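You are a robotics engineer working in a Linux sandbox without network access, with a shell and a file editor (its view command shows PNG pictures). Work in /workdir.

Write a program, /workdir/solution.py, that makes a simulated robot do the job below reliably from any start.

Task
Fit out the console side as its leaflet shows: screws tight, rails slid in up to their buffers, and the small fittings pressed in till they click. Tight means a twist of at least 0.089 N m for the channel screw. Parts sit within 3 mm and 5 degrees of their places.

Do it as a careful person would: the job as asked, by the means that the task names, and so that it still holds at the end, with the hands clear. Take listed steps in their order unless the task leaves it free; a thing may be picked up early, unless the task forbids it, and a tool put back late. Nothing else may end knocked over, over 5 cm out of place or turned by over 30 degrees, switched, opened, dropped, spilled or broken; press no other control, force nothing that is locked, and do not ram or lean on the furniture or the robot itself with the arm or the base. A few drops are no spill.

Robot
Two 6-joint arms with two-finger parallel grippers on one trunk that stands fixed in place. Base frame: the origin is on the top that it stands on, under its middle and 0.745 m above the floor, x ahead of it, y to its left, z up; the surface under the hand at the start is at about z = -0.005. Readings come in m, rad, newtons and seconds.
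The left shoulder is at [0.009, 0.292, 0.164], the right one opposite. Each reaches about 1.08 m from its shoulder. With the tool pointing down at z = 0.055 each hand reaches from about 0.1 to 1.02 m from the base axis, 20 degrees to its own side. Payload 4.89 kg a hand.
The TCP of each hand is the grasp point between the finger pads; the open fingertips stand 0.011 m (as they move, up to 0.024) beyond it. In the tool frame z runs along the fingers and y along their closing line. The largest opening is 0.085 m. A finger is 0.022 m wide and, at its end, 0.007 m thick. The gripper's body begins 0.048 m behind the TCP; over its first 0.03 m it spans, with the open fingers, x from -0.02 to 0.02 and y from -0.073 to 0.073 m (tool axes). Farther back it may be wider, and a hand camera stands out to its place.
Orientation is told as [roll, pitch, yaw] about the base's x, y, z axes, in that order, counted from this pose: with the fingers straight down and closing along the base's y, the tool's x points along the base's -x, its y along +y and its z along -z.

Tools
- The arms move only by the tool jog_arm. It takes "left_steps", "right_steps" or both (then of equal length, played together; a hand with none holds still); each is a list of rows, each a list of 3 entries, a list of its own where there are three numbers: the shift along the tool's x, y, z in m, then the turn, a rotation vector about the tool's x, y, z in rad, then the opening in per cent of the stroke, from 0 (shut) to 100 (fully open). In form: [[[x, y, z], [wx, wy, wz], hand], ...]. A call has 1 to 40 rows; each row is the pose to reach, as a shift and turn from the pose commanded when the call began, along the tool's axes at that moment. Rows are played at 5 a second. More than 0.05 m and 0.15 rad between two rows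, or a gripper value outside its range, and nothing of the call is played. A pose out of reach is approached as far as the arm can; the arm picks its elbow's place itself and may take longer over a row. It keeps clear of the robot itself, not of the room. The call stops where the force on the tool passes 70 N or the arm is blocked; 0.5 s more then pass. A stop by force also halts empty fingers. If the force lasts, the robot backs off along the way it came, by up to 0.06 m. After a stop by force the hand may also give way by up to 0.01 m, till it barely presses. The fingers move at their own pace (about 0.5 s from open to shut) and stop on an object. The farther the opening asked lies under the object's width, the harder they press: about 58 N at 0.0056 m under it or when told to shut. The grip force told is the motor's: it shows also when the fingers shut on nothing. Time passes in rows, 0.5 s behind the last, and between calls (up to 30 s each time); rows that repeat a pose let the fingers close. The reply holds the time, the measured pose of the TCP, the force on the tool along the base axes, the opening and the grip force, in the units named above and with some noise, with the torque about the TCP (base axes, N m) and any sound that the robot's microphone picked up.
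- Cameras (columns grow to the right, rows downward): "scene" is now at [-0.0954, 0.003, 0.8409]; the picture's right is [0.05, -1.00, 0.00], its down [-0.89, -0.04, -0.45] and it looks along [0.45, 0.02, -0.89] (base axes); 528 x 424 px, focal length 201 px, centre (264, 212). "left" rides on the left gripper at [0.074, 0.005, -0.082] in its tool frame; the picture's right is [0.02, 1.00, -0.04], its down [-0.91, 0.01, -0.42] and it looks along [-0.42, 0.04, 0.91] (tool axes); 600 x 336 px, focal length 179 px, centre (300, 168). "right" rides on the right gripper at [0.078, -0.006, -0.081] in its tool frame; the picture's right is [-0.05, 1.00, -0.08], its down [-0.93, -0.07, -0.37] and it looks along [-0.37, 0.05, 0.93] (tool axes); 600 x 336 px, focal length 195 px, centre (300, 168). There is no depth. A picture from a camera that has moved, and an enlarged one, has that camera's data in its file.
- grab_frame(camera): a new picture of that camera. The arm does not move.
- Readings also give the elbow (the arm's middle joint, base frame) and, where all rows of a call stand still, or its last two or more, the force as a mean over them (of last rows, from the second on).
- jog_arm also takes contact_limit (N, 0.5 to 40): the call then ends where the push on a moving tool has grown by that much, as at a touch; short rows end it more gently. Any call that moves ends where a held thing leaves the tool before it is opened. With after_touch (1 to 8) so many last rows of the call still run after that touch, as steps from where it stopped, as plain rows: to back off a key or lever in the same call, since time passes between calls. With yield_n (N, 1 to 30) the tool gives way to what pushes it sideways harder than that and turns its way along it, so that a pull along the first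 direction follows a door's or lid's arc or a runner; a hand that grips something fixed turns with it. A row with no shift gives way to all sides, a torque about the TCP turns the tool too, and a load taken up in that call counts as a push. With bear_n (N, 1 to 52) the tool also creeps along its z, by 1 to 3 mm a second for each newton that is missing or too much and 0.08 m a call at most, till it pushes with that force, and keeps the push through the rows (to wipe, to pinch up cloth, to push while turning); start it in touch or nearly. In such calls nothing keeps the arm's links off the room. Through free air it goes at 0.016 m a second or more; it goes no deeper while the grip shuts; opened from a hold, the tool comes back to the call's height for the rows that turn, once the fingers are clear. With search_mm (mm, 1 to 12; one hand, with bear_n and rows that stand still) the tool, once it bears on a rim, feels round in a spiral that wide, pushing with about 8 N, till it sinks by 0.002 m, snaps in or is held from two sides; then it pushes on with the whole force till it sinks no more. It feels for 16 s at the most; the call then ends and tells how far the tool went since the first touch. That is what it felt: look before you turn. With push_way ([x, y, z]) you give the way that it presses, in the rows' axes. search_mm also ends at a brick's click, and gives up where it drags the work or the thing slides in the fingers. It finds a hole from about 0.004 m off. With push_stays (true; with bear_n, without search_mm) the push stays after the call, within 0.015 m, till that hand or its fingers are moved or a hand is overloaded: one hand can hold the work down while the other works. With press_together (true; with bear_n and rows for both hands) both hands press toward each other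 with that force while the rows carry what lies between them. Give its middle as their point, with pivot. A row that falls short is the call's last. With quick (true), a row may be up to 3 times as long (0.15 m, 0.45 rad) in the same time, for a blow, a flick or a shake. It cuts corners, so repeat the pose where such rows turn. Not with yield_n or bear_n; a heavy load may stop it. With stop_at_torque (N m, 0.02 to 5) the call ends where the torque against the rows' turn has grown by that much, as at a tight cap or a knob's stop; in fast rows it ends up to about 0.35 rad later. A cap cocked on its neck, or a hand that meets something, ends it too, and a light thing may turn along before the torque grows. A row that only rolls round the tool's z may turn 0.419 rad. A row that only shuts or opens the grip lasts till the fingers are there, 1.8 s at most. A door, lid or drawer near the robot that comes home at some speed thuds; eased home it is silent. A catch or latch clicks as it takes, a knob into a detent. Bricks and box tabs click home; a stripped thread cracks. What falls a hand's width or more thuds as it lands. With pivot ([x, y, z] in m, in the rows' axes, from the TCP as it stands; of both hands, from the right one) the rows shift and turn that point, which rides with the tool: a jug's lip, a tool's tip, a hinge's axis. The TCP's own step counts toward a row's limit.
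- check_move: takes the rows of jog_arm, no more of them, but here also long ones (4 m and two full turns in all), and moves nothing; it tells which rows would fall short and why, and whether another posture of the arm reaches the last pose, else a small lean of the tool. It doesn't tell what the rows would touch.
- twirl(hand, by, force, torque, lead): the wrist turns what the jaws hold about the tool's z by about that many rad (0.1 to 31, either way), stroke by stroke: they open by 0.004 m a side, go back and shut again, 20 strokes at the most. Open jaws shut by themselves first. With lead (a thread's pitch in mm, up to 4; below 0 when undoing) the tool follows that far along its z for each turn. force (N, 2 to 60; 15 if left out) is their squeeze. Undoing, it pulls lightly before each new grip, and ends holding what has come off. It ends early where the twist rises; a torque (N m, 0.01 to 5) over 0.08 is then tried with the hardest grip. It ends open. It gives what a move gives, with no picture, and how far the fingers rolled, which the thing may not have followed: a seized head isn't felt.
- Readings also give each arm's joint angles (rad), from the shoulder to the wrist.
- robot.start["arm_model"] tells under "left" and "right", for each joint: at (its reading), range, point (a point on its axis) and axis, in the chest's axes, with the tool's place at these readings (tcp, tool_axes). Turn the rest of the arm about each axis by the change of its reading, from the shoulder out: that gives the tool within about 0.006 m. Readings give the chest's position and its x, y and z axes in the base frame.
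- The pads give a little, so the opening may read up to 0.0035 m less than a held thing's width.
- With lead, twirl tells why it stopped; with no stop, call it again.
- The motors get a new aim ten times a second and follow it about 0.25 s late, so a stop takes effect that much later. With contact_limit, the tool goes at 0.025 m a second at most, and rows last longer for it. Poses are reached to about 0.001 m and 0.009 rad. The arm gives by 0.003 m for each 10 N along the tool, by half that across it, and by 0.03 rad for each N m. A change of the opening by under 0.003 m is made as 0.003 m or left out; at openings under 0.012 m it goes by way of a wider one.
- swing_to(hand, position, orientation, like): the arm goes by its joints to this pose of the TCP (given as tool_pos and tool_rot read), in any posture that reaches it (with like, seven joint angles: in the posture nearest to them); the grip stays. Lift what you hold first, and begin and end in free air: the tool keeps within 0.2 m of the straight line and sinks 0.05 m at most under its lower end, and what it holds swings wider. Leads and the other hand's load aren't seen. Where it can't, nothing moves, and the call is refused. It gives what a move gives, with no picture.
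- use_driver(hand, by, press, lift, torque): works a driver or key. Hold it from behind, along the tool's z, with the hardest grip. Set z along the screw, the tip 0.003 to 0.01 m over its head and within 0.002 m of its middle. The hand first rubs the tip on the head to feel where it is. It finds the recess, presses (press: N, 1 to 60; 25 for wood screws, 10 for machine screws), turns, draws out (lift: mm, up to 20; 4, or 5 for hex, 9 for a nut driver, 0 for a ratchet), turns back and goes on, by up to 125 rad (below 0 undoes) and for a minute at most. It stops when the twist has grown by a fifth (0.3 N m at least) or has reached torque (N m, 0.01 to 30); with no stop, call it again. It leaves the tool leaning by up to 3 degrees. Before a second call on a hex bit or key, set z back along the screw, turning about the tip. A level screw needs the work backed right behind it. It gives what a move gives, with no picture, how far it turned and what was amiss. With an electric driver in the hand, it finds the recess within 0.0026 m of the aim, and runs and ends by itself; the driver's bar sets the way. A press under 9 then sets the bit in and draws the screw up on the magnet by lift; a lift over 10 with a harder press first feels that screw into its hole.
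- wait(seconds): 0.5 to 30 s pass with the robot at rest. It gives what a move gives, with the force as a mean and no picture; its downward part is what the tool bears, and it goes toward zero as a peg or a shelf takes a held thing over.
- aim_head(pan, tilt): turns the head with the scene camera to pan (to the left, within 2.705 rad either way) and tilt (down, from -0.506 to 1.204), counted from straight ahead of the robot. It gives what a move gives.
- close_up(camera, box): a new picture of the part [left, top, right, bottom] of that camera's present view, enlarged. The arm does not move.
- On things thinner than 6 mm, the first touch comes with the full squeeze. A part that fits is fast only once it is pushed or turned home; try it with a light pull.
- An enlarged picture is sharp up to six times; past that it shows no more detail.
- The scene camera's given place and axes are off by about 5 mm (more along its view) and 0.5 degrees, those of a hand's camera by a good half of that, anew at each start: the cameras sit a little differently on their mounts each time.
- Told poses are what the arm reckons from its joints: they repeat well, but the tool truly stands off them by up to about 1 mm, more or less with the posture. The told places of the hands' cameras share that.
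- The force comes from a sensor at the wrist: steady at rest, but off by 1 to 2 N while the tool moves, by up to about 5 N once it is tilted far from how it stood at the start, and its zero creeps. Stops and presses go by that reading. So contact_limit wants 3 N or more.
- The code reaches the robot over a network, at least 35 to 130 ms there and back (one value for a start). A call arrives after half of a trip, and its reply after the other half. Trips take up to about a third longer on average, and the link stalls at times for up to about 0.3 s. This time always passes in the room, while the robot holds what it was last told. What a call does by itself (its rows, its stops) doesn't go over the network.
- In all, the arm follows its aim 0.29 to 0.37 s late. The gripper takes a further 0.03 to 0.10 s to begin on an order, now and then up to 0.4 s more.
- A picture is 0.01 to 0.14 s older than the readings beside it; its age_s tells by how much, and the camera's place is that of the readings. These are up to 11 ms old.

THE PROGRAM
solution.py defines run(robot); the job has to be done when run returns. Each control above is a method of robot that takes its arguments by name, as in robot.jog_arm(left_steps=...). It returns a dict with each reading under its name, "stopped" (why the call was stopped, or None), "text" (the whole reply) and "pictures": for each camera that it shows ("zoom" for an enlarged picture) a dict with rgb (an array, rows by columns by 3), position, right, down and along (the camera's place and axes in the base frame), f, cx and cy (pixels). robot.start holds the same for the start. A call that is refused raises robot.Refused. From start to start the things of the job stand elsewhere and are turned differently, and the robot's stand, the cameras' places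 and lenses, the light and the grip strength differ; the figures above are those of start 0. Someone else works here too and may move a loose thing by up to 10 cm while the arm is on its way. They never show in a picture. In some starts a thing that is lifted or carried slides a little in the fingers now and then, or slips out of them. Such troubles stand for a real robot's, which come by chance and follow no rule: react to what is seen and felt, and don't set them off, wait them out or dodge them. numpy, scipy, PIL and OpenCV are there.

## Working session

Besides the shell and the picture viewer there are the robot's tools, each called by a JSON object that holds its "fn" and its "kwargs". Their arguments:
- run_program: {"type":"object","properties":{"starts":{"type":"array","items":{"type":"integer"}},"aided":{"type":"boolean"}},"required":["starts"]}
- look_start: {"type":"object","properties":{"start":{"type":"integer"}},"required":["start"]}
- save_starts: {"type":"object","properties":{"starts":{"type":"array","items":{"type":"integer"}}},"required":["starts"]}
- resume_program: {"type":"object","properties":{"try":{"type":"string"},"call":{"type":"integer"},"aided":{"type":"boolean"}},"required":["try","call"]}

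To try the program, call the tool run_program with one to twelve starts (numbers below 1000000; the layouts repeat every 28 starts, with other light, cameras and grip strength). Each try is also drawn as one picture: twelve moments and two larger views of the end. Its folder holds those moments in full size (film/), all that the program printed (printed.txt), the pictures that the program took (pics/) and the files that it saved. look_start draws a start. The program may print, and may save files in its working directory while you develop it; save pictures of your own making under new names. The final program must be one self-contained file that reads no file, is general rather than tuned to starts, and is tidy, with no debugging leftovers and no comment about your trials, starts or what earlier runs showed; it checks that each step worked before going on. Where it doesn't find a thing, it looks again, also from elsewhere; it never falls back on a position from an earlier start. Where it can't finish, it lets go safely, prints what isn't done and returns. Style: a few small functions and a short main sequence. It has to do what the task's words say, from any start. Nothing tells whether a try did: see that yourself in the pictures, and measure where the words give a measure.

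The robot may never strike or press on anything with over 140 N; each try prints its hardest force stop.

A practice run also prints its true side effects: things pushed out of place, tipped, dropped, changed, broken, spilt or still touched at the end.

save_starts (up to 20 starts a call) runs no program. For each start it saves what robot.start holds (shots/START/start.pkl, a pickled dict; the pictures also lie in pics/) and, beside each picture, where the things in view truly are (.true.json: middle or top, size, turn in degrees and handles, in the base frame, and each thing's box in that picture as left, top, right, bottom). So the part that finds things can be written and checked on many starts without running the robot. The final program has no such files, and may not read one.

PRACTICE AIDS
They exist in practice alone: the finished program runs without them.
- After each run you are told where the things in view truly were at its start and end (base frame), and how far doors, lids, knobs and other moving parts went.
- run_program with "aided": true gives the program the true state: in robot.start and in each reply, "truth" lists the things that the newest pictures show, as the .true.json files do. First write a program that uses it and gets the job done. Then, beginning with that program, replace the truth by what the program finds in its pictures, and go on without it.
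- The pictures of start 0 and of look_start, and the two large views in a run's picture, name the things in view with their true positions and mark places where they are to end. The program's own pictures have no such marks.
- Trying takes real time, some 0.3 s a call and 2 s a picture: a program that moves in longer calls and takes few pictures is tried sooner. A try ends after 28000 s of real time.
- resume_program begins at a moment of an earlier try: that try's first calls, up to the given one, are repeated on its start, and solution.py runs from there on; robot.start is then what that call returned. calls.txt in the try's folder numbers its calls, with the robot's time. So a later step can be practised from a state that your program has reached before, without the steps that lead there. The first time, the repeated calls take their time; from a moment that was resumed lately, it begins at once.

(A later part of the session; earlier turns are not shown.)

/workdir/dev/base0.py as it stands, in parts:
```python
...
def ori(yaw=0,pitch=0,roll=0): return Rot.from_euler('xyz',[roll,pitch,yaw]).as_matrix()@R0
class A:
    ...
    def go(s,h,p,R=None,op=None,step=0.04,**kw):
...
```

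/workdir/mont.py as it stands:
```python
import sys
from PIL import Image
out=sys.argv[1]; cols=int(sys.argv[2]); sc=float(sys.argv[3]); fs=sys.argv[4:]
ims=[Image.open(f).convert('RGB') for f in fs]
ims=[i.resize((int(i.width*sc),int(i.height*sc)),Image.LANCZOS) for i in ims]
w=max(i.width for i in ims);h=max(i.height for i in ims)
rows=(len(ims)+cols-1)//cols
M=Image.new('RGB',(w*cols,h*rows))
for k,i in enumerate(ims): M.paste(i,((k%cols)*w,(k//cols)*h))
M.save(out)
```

View /tmp/m.png

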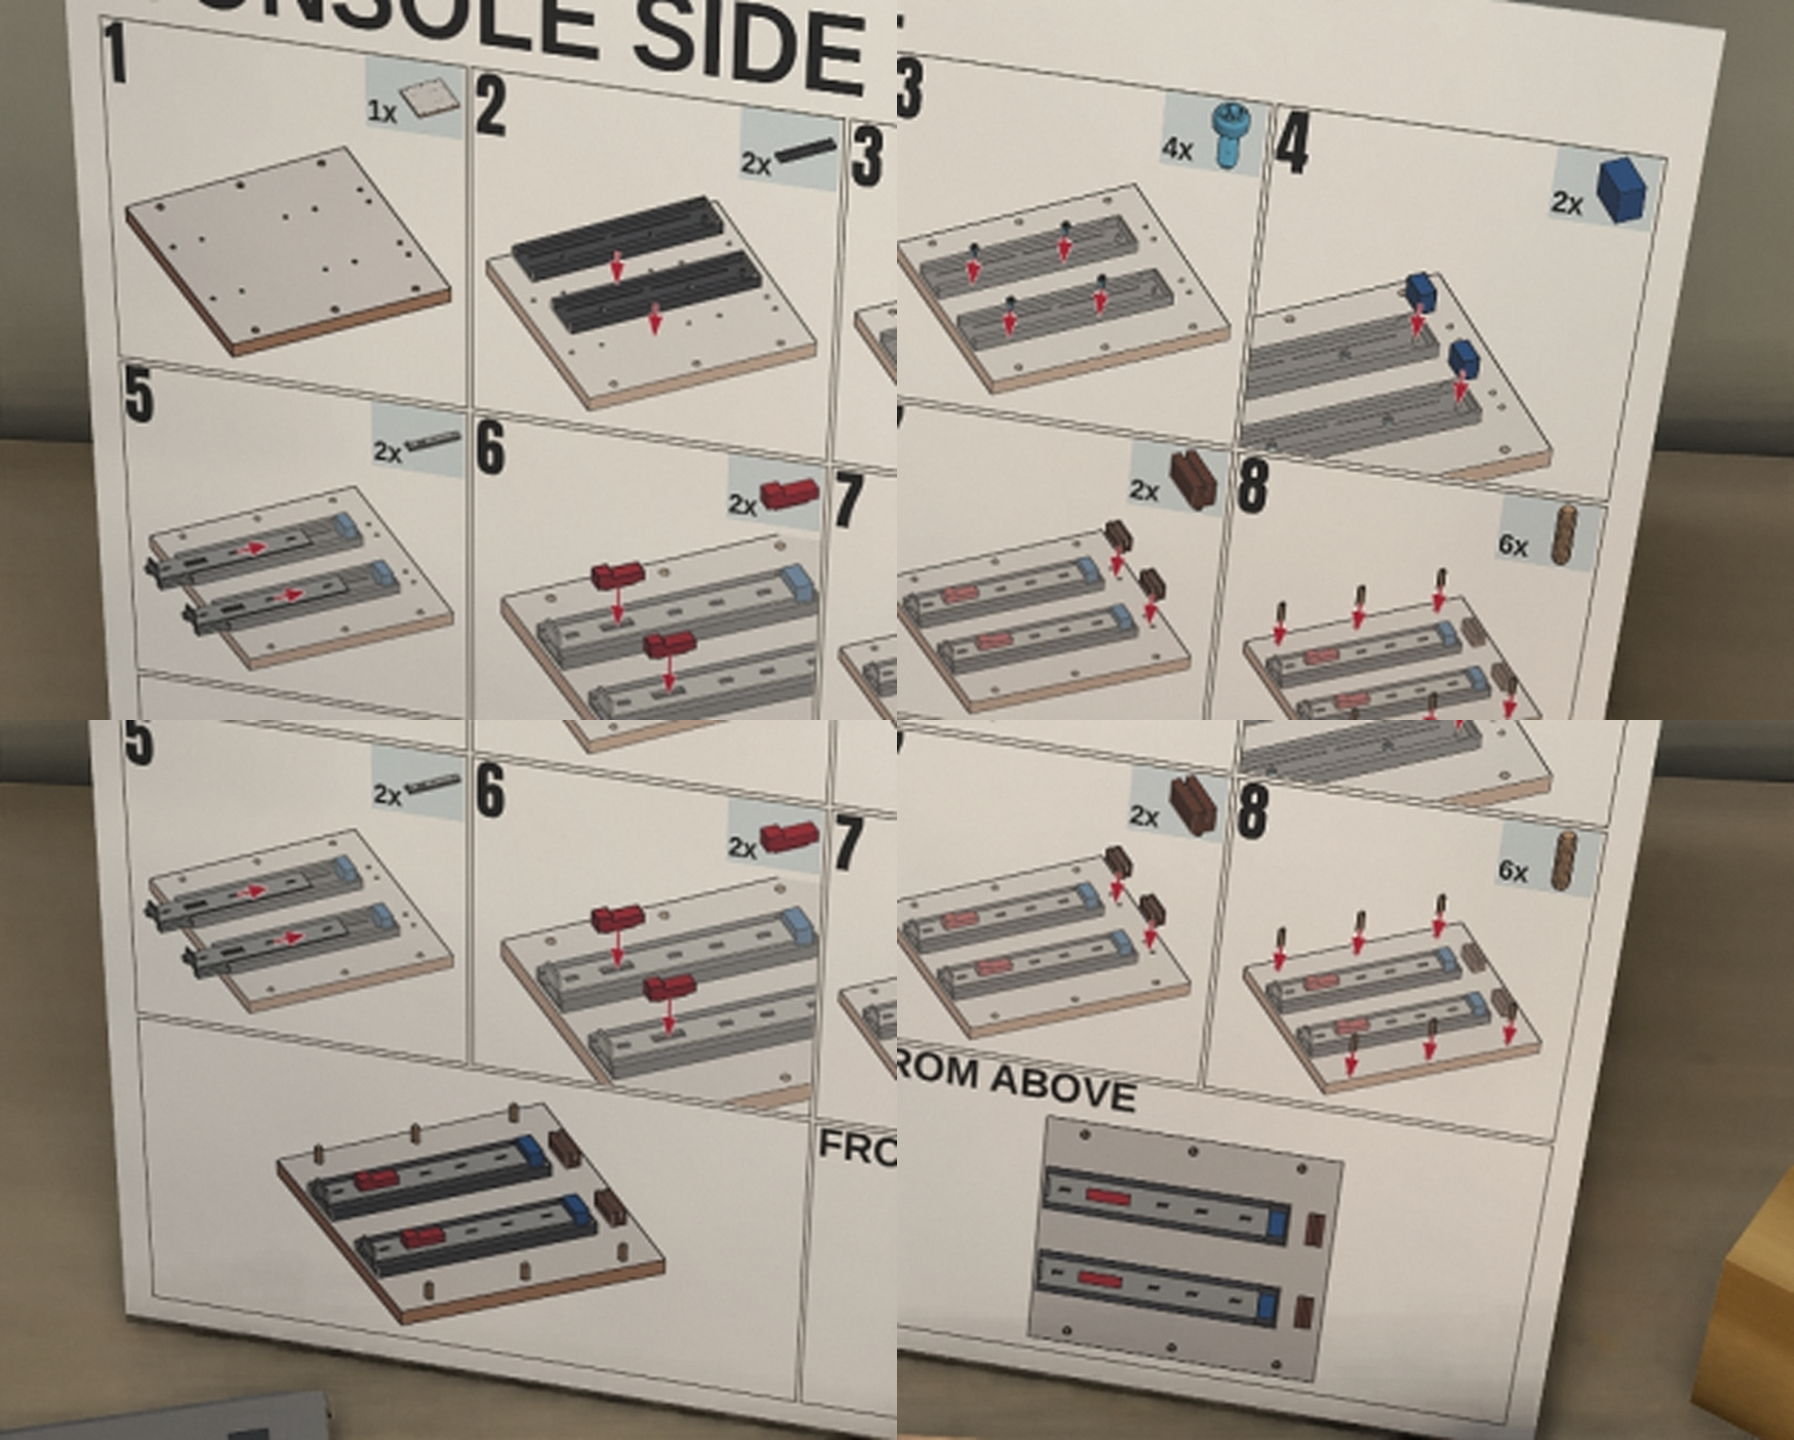

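View /tmp/m2.png

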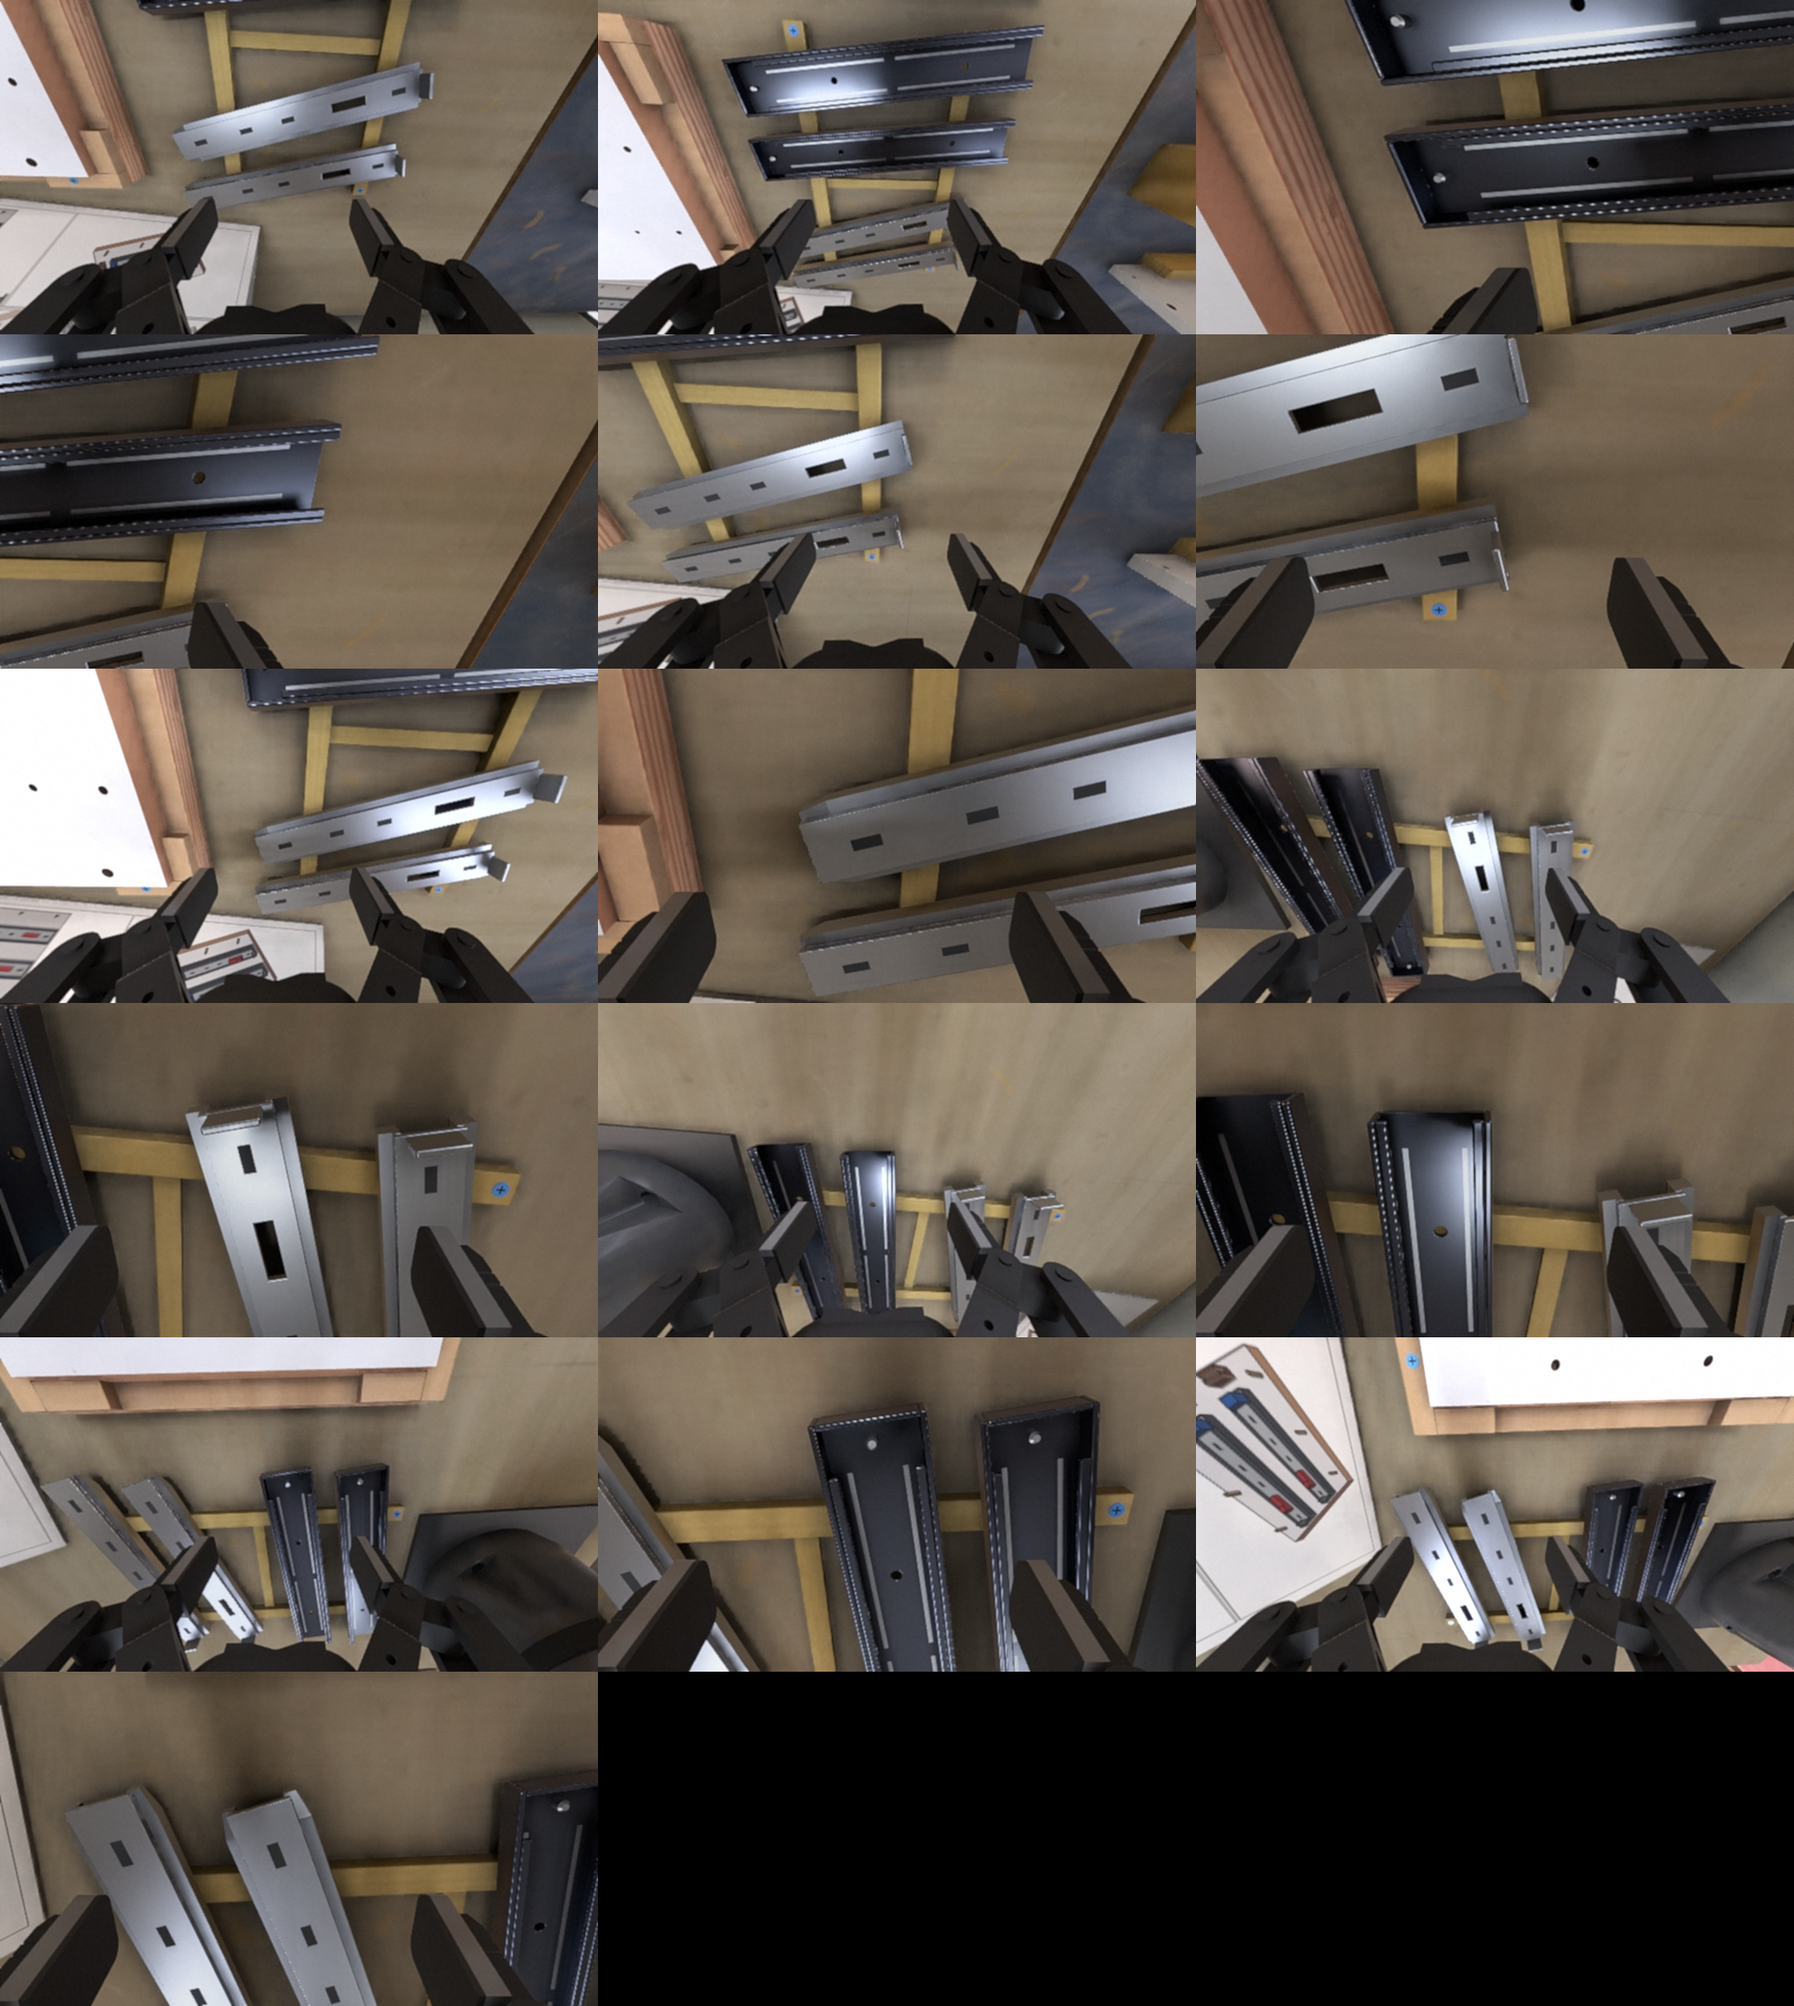

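View /tmp/m3.png

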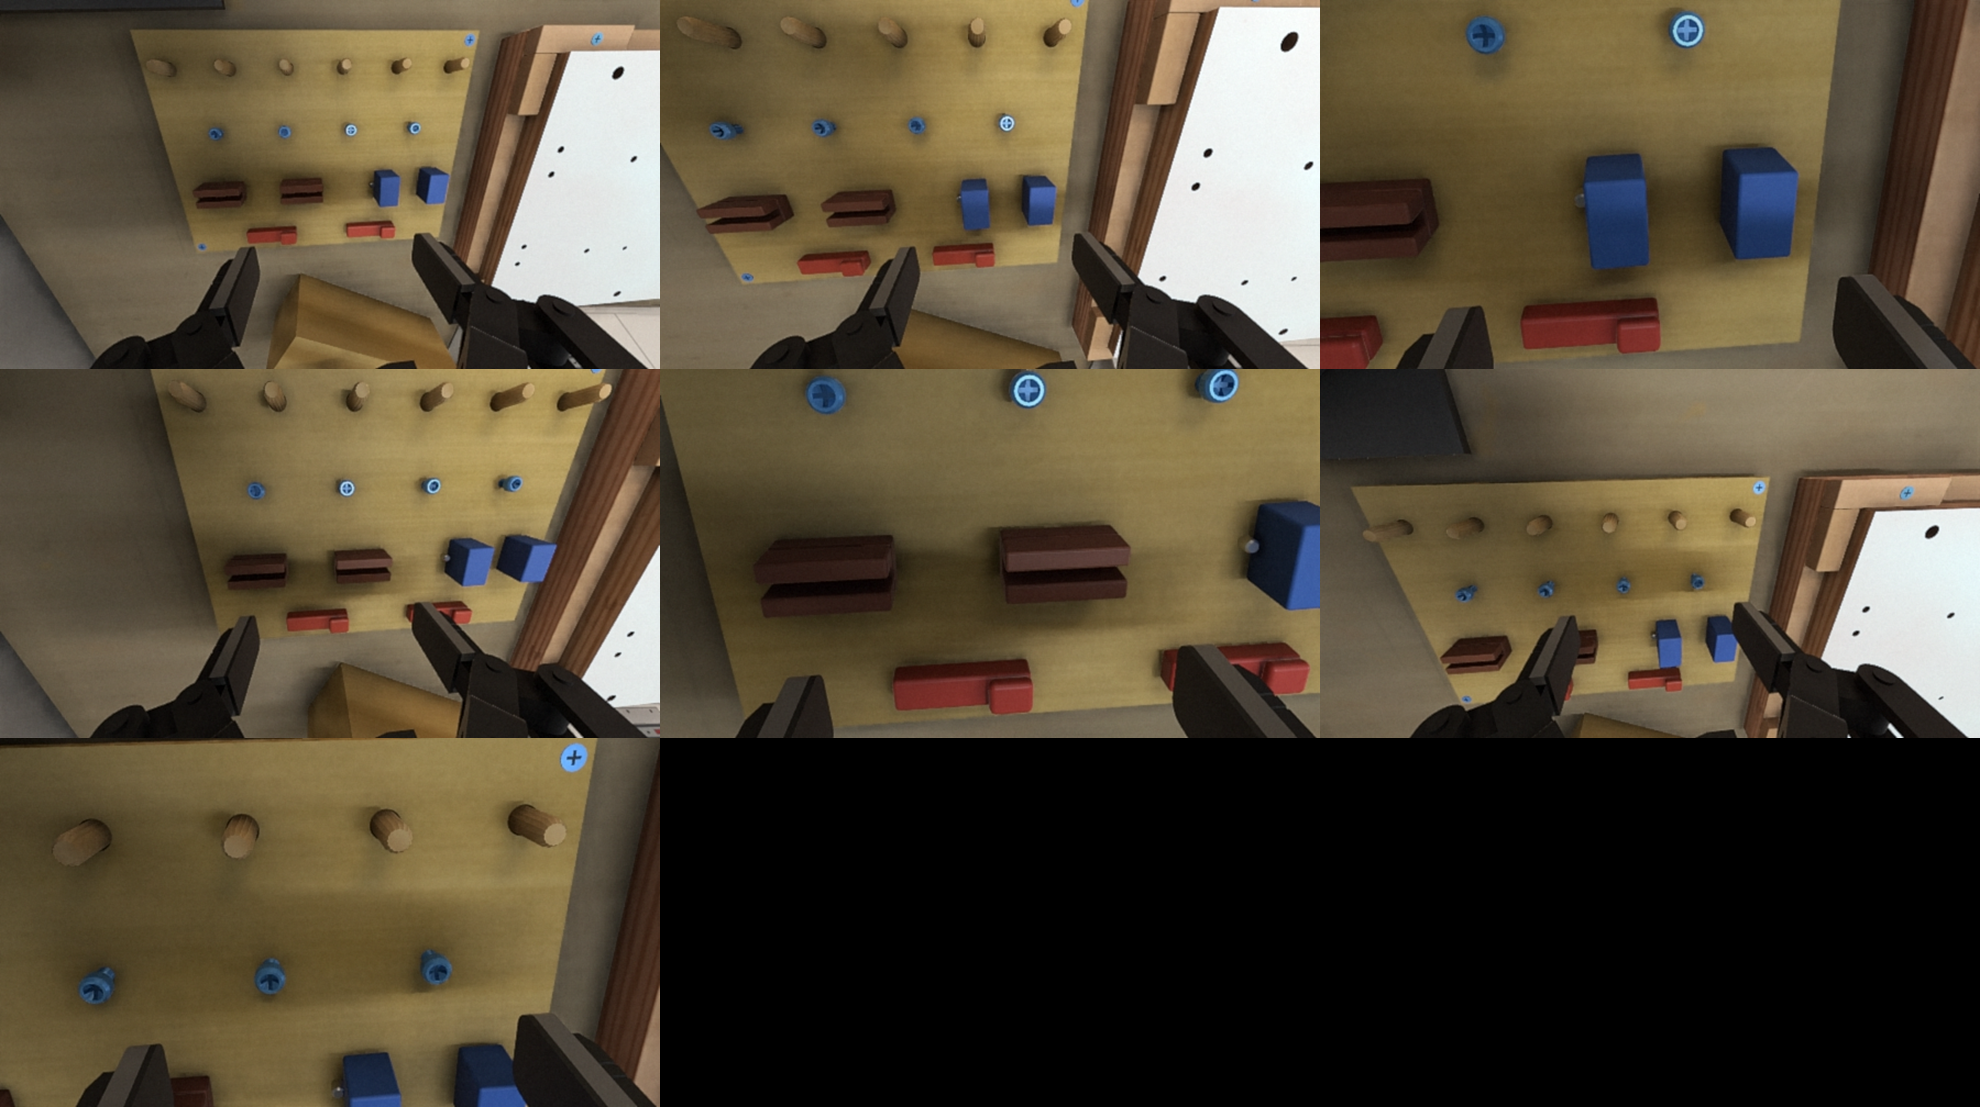

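```bash
cd /workdir
grep -h "way bar" shots/*/pics/*.true.json | grep -o '"now": [-0-9.]*, "shut_open": \[-0.005' | sort | uniq -c
cat dev/base0.py > solution.py; cat >> solution.py <<'EOF'
def run(robot):
    a=A(robot); D=[]
    def w(h):
        a.last=robot.wait(seconds=0.5); print('   w',a.last['time'],a.last[h+'_tool_pos'],a.last[h+'_tool_rot'],a.last[h+'_mean force'])
    def shot(h):
        w(h); w(h)
        r=robot.grab_frame(camera=h)
        D.append(dict(h=h,pic=r['pictures'][h],read={k:v for k,v in a.last.items() if k!='pictures'},truth=r.get('truth')))
    c=np.array([0.307,0.072,0])
    for h in ('left','right'):
        a.go(h,[0.33,0.072,0.29]); w(h);w(h);w(h)
        for dx,dy,z,yaw,pit,rol in [(0.06,0,.2,0,0,0),(0.03,0,.14,0,0,0),(0,0,.14,0,0,0),(0,0,.14,.8,0,0),(0,0,.14,1.57,0,0),(0,0,.14,-.8,0,0),(0,0,.14,-1.57,0,0),
              (0,0,.12,0,0.4,0),(0,0,.12,0,-0.3,0),(0,0,.12,0,0,.4),(0,0,.12,0,0,-.4),(0,0.1,.08,0,0,0),(0,-0.1,.08,0,0,0),(0.1,-0.1,.08,0,0,0),(0.1,0.1,.08,0,0,0),(-0.06,0,.08,0,0,0)]:
            a.go(h,c+[dx,dy,z],ori(yaw,pit,rol)); shot(h)
        a.go(h,c+[-0.06,0,.07],ori(0),op=50); shot(h)
        a.go(h,c+[-0.06,0,.07],ori(0),op=10); shot(h)
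        a.go(h,c+[-0.06,0,.07],ori(0),op=0); shot(h)
        a.go(h,c+[-0.06,0,.03],ori(0),op=0,contact_limit=4,step=0.002); print(a.last['text']); shot(h)
        a.go(h,c+[-0.06,0,.2],ori(0),op=100); w(h); w(h)
        if h=='left': a.go(h,[0.36,0.42,0.25])
    pickle.dump(D,open('D.pkl','wb'))
EOF
```

```text
     30 "now": 0.005, "shut_open": [-0.005
```

{"fn": "run_program", "kwargs": {"starts": [0,28], "aided": true}}

```text
start 0: the program ran to its end; ended at 185 s after 175 calls; force stops 0; side effects: none; picture: runs/004_start0/film.png
truly, at the start (base frame, m): runner channel middle [0.22, 0.39, 0.007], turned -83.0 degrees; runner rail middle [0.395, 0.377, 0.017], turned -75.0 degrees; runner channel middle [0.287, 0.389, 0.007], turned -85.0 degrees; runner rail middle [0.462, 0.373, 0.017], turned -77.0 degrees; runner buffer middle [0.293, -0.17, 0.021], turned -91.0 degrees; release catch middle [0.336, -0.221, 0.016], turned -91.0 degrees; panel clip middle [0.291, -0.28, 0.016], turned -1.0 degrees; runner buffer middle [0.292, -0.21, 0.021], turned -90.0 degrees; release catch middle [0.334, -0.311, 0.016], turned -91.0 degrees; panel clip middle [0.289, -0.345, 0.016], turned -1.0 degrees; channel screw middle [0.245, -0.189, 0.013], turned -91.0 degrees; channel screw middle [0.244, -0.239, 0.013], turned -91.0 degrees; channel screw middle [0.242, -0.289, 0.013], turned -91.0 degrees; channel screw middle [0.241, -0.339, 0.013], turned -91.0 degrees; fluted dowel middle [0.202, -0.163, 0.014], turned -91.0 degrees; fluted dowel middle [0.201, -0.203, 0.014], turned -91.0 degrees
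truly, at the end (base frame, m): runner channel middle [0.22, 0.39, 0.007], turned -83.0 degrees; runner rail middle [0.395, 0.377, 0.017], turned -75.0 degrees; runner channel middle [0.287, 0.389, 0.007], turned -85.0 degrees; runner rail middle [0.462, 0.373, 0.017], turned -77.0 degrees; runner buffer middle [0.293, -0.17, 0.021], turned -91.0 degrees; release catch middle [0.336, -0.221, 0.016], turned -91.0 degrees; panel clip middle [0.291, -0.28, 0.016], turned -1.0 degrees; runner buffer middle [0.292, -0.21, 0.021], turned -90.0 degrees; release catch middle [0.334, -0.311, 0.016], turned -91.0 degrees; panel clip middle [0.289, -0.345, 0.016], turned -1.0 degrees; channel screw middle [0.245, -0.189, 0.013], turned -91.0 degrees; channel screw middle [0.244, -0.239, 0.013], turned -91.0 degrees; channel screw middle [0.242, -0.289, 0.013], turned -91.0 degrees; fluted dowel middle [0.202, -0.163, 0.014], turned -91.0 degrees; fluted dowel middle [0.201, -0.203, 0.014], turned -91.0 degrees; fluted dowel middle [0.2, -0.243, 0.014], turned -91.0 degrees
truly, parts that move: electric cross screwdriver shaft turns from 0 (shut) to 360 (open) degrees: 0.1 at the start, 0.1 to 0.1 on the way, 0.1 at the end
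 [0.2471, 0.0722, 0.0802] [0.0, 0.0, -0.002] [0.38, -0.03, 0.01]
   w 165.6 [0.2471, 0.0722, 0.0802] [0.0, 0.0, -0.002] [0.39, -0.02, 0.02]
go right [0.247 0.072 0.07 ] err [ 0.0003  0.0002 -0.0002] [ 0.     0.    -0.002] None 166.7 []
   w 167.7 [0.2473, 0.0722, 0.0699] [0.0, 0.0, -0.002] [0.62, 0.01, 0.64]
   w 168.8 [0.2473, 0.0722, 0.0699] [0.0, 0.0, -0.002] [0.62, 0.03, 0.62]
go right [0.247 0.072 0.07 ] err [ 0.0003  0.0002 -0.0001] [0.    0.    0.007] None 170.5 []
   w 171.6 [0.2473, 0.0722, 0.0699] [0.0, 0.0, 0.007] [0.55, 0.08, 0.58]
   w 172.6 [0.2473, 0.0722, 0.0699] [0.0, 0.0, 0.007] [0.53, 0.05, 0.58]
go right [0.247 0.072 0.07 ] err [-0.001  -0.0008 -0.0002] [ 0.     0.    -0.002] None 173.7 []
   w 174.8 [0.2461, 0.0712, 0.0698] [0.0, 0.0, -0.002] [0.42, -0.11, 0.42]
   w 175.8 [0.2461, 0.0712, 0.0698] [0.0, 0.0, -0.002] [0.43, -0.06, 0.42]
go right [0.247 0.072 0.03 ] err [-0.0005  0.0001  0.0305] [ 0.     0.    -0.002] stopped in row 8 (right hand): the force on the tool changed by as much as was asked; the commanded pose now lies on the row's line, as far along as the tool got 178.0 []
time: 178.0
left_tool_pos: [0.3615, 0.4196, 0.2494]
left_tool_rot: [0.0, -0.003, 0.004]
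left_contact_force: [0.7, -0.1, -0.2]
left_ft_torque: [0.0, 0.07, 0.0]
left_gripper_width: 0.0853
left_finger_force: 0.0
left_joint angles: [-0.461, -0.548, 0.0, 2.21, 1.667, 1.569, -0.456]
left_elbow: [-0.135, 0.3159, 0.5268]
right_tool_pos: [0.2465, 0.0721, 0.0605]
right_tool_rot: [0.0, 0.0, -0.002]
right_contact_force: [0.1, 0.5, 0.9]
right_ft_torque: [-0.06, 0.0, 0.03]
right_gripper_width: 0.0
right_finger_force: 47.9
right_joint angles: [0.951, 0.293, 0.0, 2.032, 2.325, 1.571, 0.953]
right_elbow: [0.1259, -0.316, 0.571]
right joints allow a turn about the tool's z of: [2.094, -4.014]
chest position: [0.0001, -0.0, 0.1641]
chest axes: [[1.0, 0.0, 0.0], [0.0, 1.0, 0.0], [0.0, 0.0, 1.0]]
head pan, tilt: [0.047, 1.101]
stopped in row 8 (right hand): the force on the tool changed by as much as was asked; the commanded pose now lies on the row's line, as far along as the tool got
   w 179.0 [0.2465, 0.0721, 0.0605] [0.0, 0.0, -0.002] [0.09, 0.4, 0.77]
   w 180.1 [0.2465, 0.0721, 0.0605] [0.0, 0.0, -0.002] [0.02, 0.29, 0.72]
go right [0.247 0.072 0.2  ] err [ 0.0004 -0.0001  0.0001] [-0.005  0.002 -0.002] None 182.4 []
   w 183.5 [0.2474, 0.072, 0.2] [-0.005, -0.002, -0.002] [0.12, 0.15, 0.07]
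   w 184.5 [0.2474, 0.072, 0.2001] [-0.005, -0.002, -0.002] [0.14, 0.18, 0.03]

start 28: the program ran to its end; ended at 191 s after 175 calls; force stops 0; side effects: none; picture: runs/004_start28/film.png
truly, at the start (base frame, m): runner channel middle [0.22, 0.39, 0.007], turned -83.0 degrees; runner rail middle [0.395, 0.377, 0.017], turned -75.0 degrees; runner channel middle [0.287, 0.389, 0.007], turned -85.0 degrees; runner rail middle [0.462, 0.373, 0.017], turned -77.0 degrees; runner buffer middle [0.293, -0.17, 0.021], turned -91.0 degrees; release catch middle [0.336, -0.221, 0.016], turned -91.0 degrees; panel clip middle [0.291, -0.28, 0.016], turned -1.0 degrees; runner buffer middle [0.292, -0.21, 0.021], turned -90.0 degrees; release catch middle [0.334, -0.311, 0.016], turned -91.0 degrees; panel clip middle [0.289, -0.345, 0.016], turned -1.0 degrees; channel screw middle [0.245, -0.189, 0.013], turned -91.0 degrees; channel screw middle [0.244, -0.239, 0.013], turned -91.0 degrees; channel screw middle [0.242, -0.289, 0.013], turned -91.0 degrees; fluted dowel middle [0.202, -0.163, 0.014], turned -91.0 degrees; fluted dowel middle [0.201, -0.203, 0.014], turned -91.0 degrees; fluted dowel middle [0.2, -0.243, 0.014], turned -91.0 degrees
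truly, at the end (base frame, m): runner channel middle [0.22, 0.39, 0.007], turned -83.0 degrees; runner rail middle [0.395, 0.377, 0.017], turned -75.0 degrees; runner channel middle [0.287, 0.389, 0.007], turned -85.0 degrees; runner rail middle [0.462, 0.373, 0.017], turned -77.0 degrees; runner buffer middle [0.293, -0.17, 0.021], turned -91.0 degrees; release catch middle [0.336, -0.221, 0.016], turned -91.0 degrees; panel clip middle [0.291, -0.28, 0.016], turned -1.0 degrees; runner buffer middle [0.292, -0.21, 0.021], turned -90.0 degrees; release catch middle [0.334, -0.311, 0.016], turned -91.0 degrees; panel clip middle [0.289, -0.345, 0.016], turned -1.0 degrees; channel screw middle [0.245, -0.189, 0.013], turned -91.0 degrees; channel screw middle [0.244, -0.239, 0.013], turned -91.0 degrees; channel screw middle [0.242, -0.289, 0.013], turned -91.0 degrees; channel screw middle [0.241, -0.339, 0.013], turned -91.0 degrees; fluted dowel middle [0.202, -0.163, 0.014], turned -91.0 degrees; fluted dowel middle [0.201, -0.203, 0.014], turned -91.0 degrees
truly, parts that move: electric cross screwdriver shaft turns from 0 (shut) to 360 (open) degrees: 0.1 at the start, 0.1 to 0.1 on the way, 0.1 at the end
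 [-0.005, -0.001, -0.002] [0.72, 0.79, -0.03]
   w 170.8 [0.2477, 0.0716, 0.0801] [-0.005, -0.001, -0.002] [0.74, 0.76, 0.01]
go right [0.247 0.072 0.07 ] err [-0.0003 -0.0003  0.0001] [ 0.002 -0.     0.005] None 172.5 []
   w 173.6 [0.2467, 0.0717, 0.0701] [0.002, 0.0, 0.005] [0.15, 0.54, 0.74]
   w 174.8 [0.2467, 0.0717, 0.0701] [0.002, 0.0, 0.005] [0.13, 0.54, 0.71]
go right [0.247 0.072 0.07 ] err [0.0006 0.0011 0.0005] [ 0.002  0.    -0.004] None 176.5 []
   w 177.6 [0.2476, 0.0732, 0.0705] [0.002, 0.0, -0.004] [0.05, 0.01, 0.22]
   w 178.7 [0.2476, 0.0731, 0.0705] [0.002, 0.0, -0.004] [0.14, 0.03, 0.2]
go right [0.247 0.072 0.07 ] err [-0.0006 -0.0004 -0.0009] [ 0.002 -0.     0.005] None 180.4 []
   w 181.5 [0.2464, 0.0716, 0.0691] [0.002, 0.0, 0.005] [0.01, 0.54, -0.01]
   w 182.6 [0.2464, 0.0716, 0.0691] [0.002, 0.0, 0.005] [0.01, 0.55, -0.04]
go right [0.247 0.072 0.03 ] err [-0.0005 -0.0006  0.0303] [ 0.002 -0.     0.005] stopped in row 7 (right hand): the force on the tool changed by as much as was asked; the commanded pose now lies on the row's line, as far along as the tool got 184.8 []
time: 184.8
left_tool_pos: [0.3603, 0.4198, 0.2505]
left_tool_rot: [0.002, -0.004, -0.003]
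left_contact_force: [-0.9, -0.2, 0.6]
left_ft_torque: [0.02, -0.11, 0.0]
left_gripper_width: 0.0851
left_finger_force: 0.0
left_joint angles: [-0.461, -0.552, 0.0, 2.208, 1.662, 1.571, -0.466]
left_elbow: [-0.136, 0.315, 0.526]
right_tool_pos: [0.2465, 0.0714, 0.0603]
right_tool_rot: [0.002, 0.0, 0.005]
right_contact_force: [0.6, 0.7, 0.5]
right_ft_torque: [-0.09, 0.03, 0.01]
right_gripper_width: 0.0
right_finger_force: 47.5
right_joint angles: [0.951, 0.293, 0.0, 2.033, 2.327, 1.571, 0.946]
right_elbow: [0.126, -0.3159, 0.5709]
right joints allow a turn about the tool's z of: [2.094, -4.014]
chest position: [0.0, -0.0, 0.164]
chest axes: [[1.0, 0.0, 0.0], [0.0, 1.0, 0.0], [0.0, 0.0, 1.0]]
head pan, tilt: [0.098, 1.079]
stopped in row 7 (right hand): the force on the tool changed by as much as was asked; the commanded pose now lies on the row's line, as far along as the tool got
   w 185.9 [0.2465, 0.0714, 0.0604] [0.002, 0.0, 0.005] [0.6, 0.69, 0.25]
   w 187.0 [0.2465, 0.0714, 0.0604] [0.002, 0.0, 0.005] [0.56, 0.66, 0.2]
go right [0.247 0.072 0.2  ] err [-0.0003  0.0001  0.0004] [-0.     0.004 -0.002] None 188.6 []
   w 189.8 [0.2468, 0.0724, 0.2002] [0.0, -0.002, -0.002] [0.61, 0.38, -0.15]
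   w 190.9 [0.2468, 0.0724, 0.2002] [0.0, -0.004, -0.002] [0.56, 0.37, -0.21]
```

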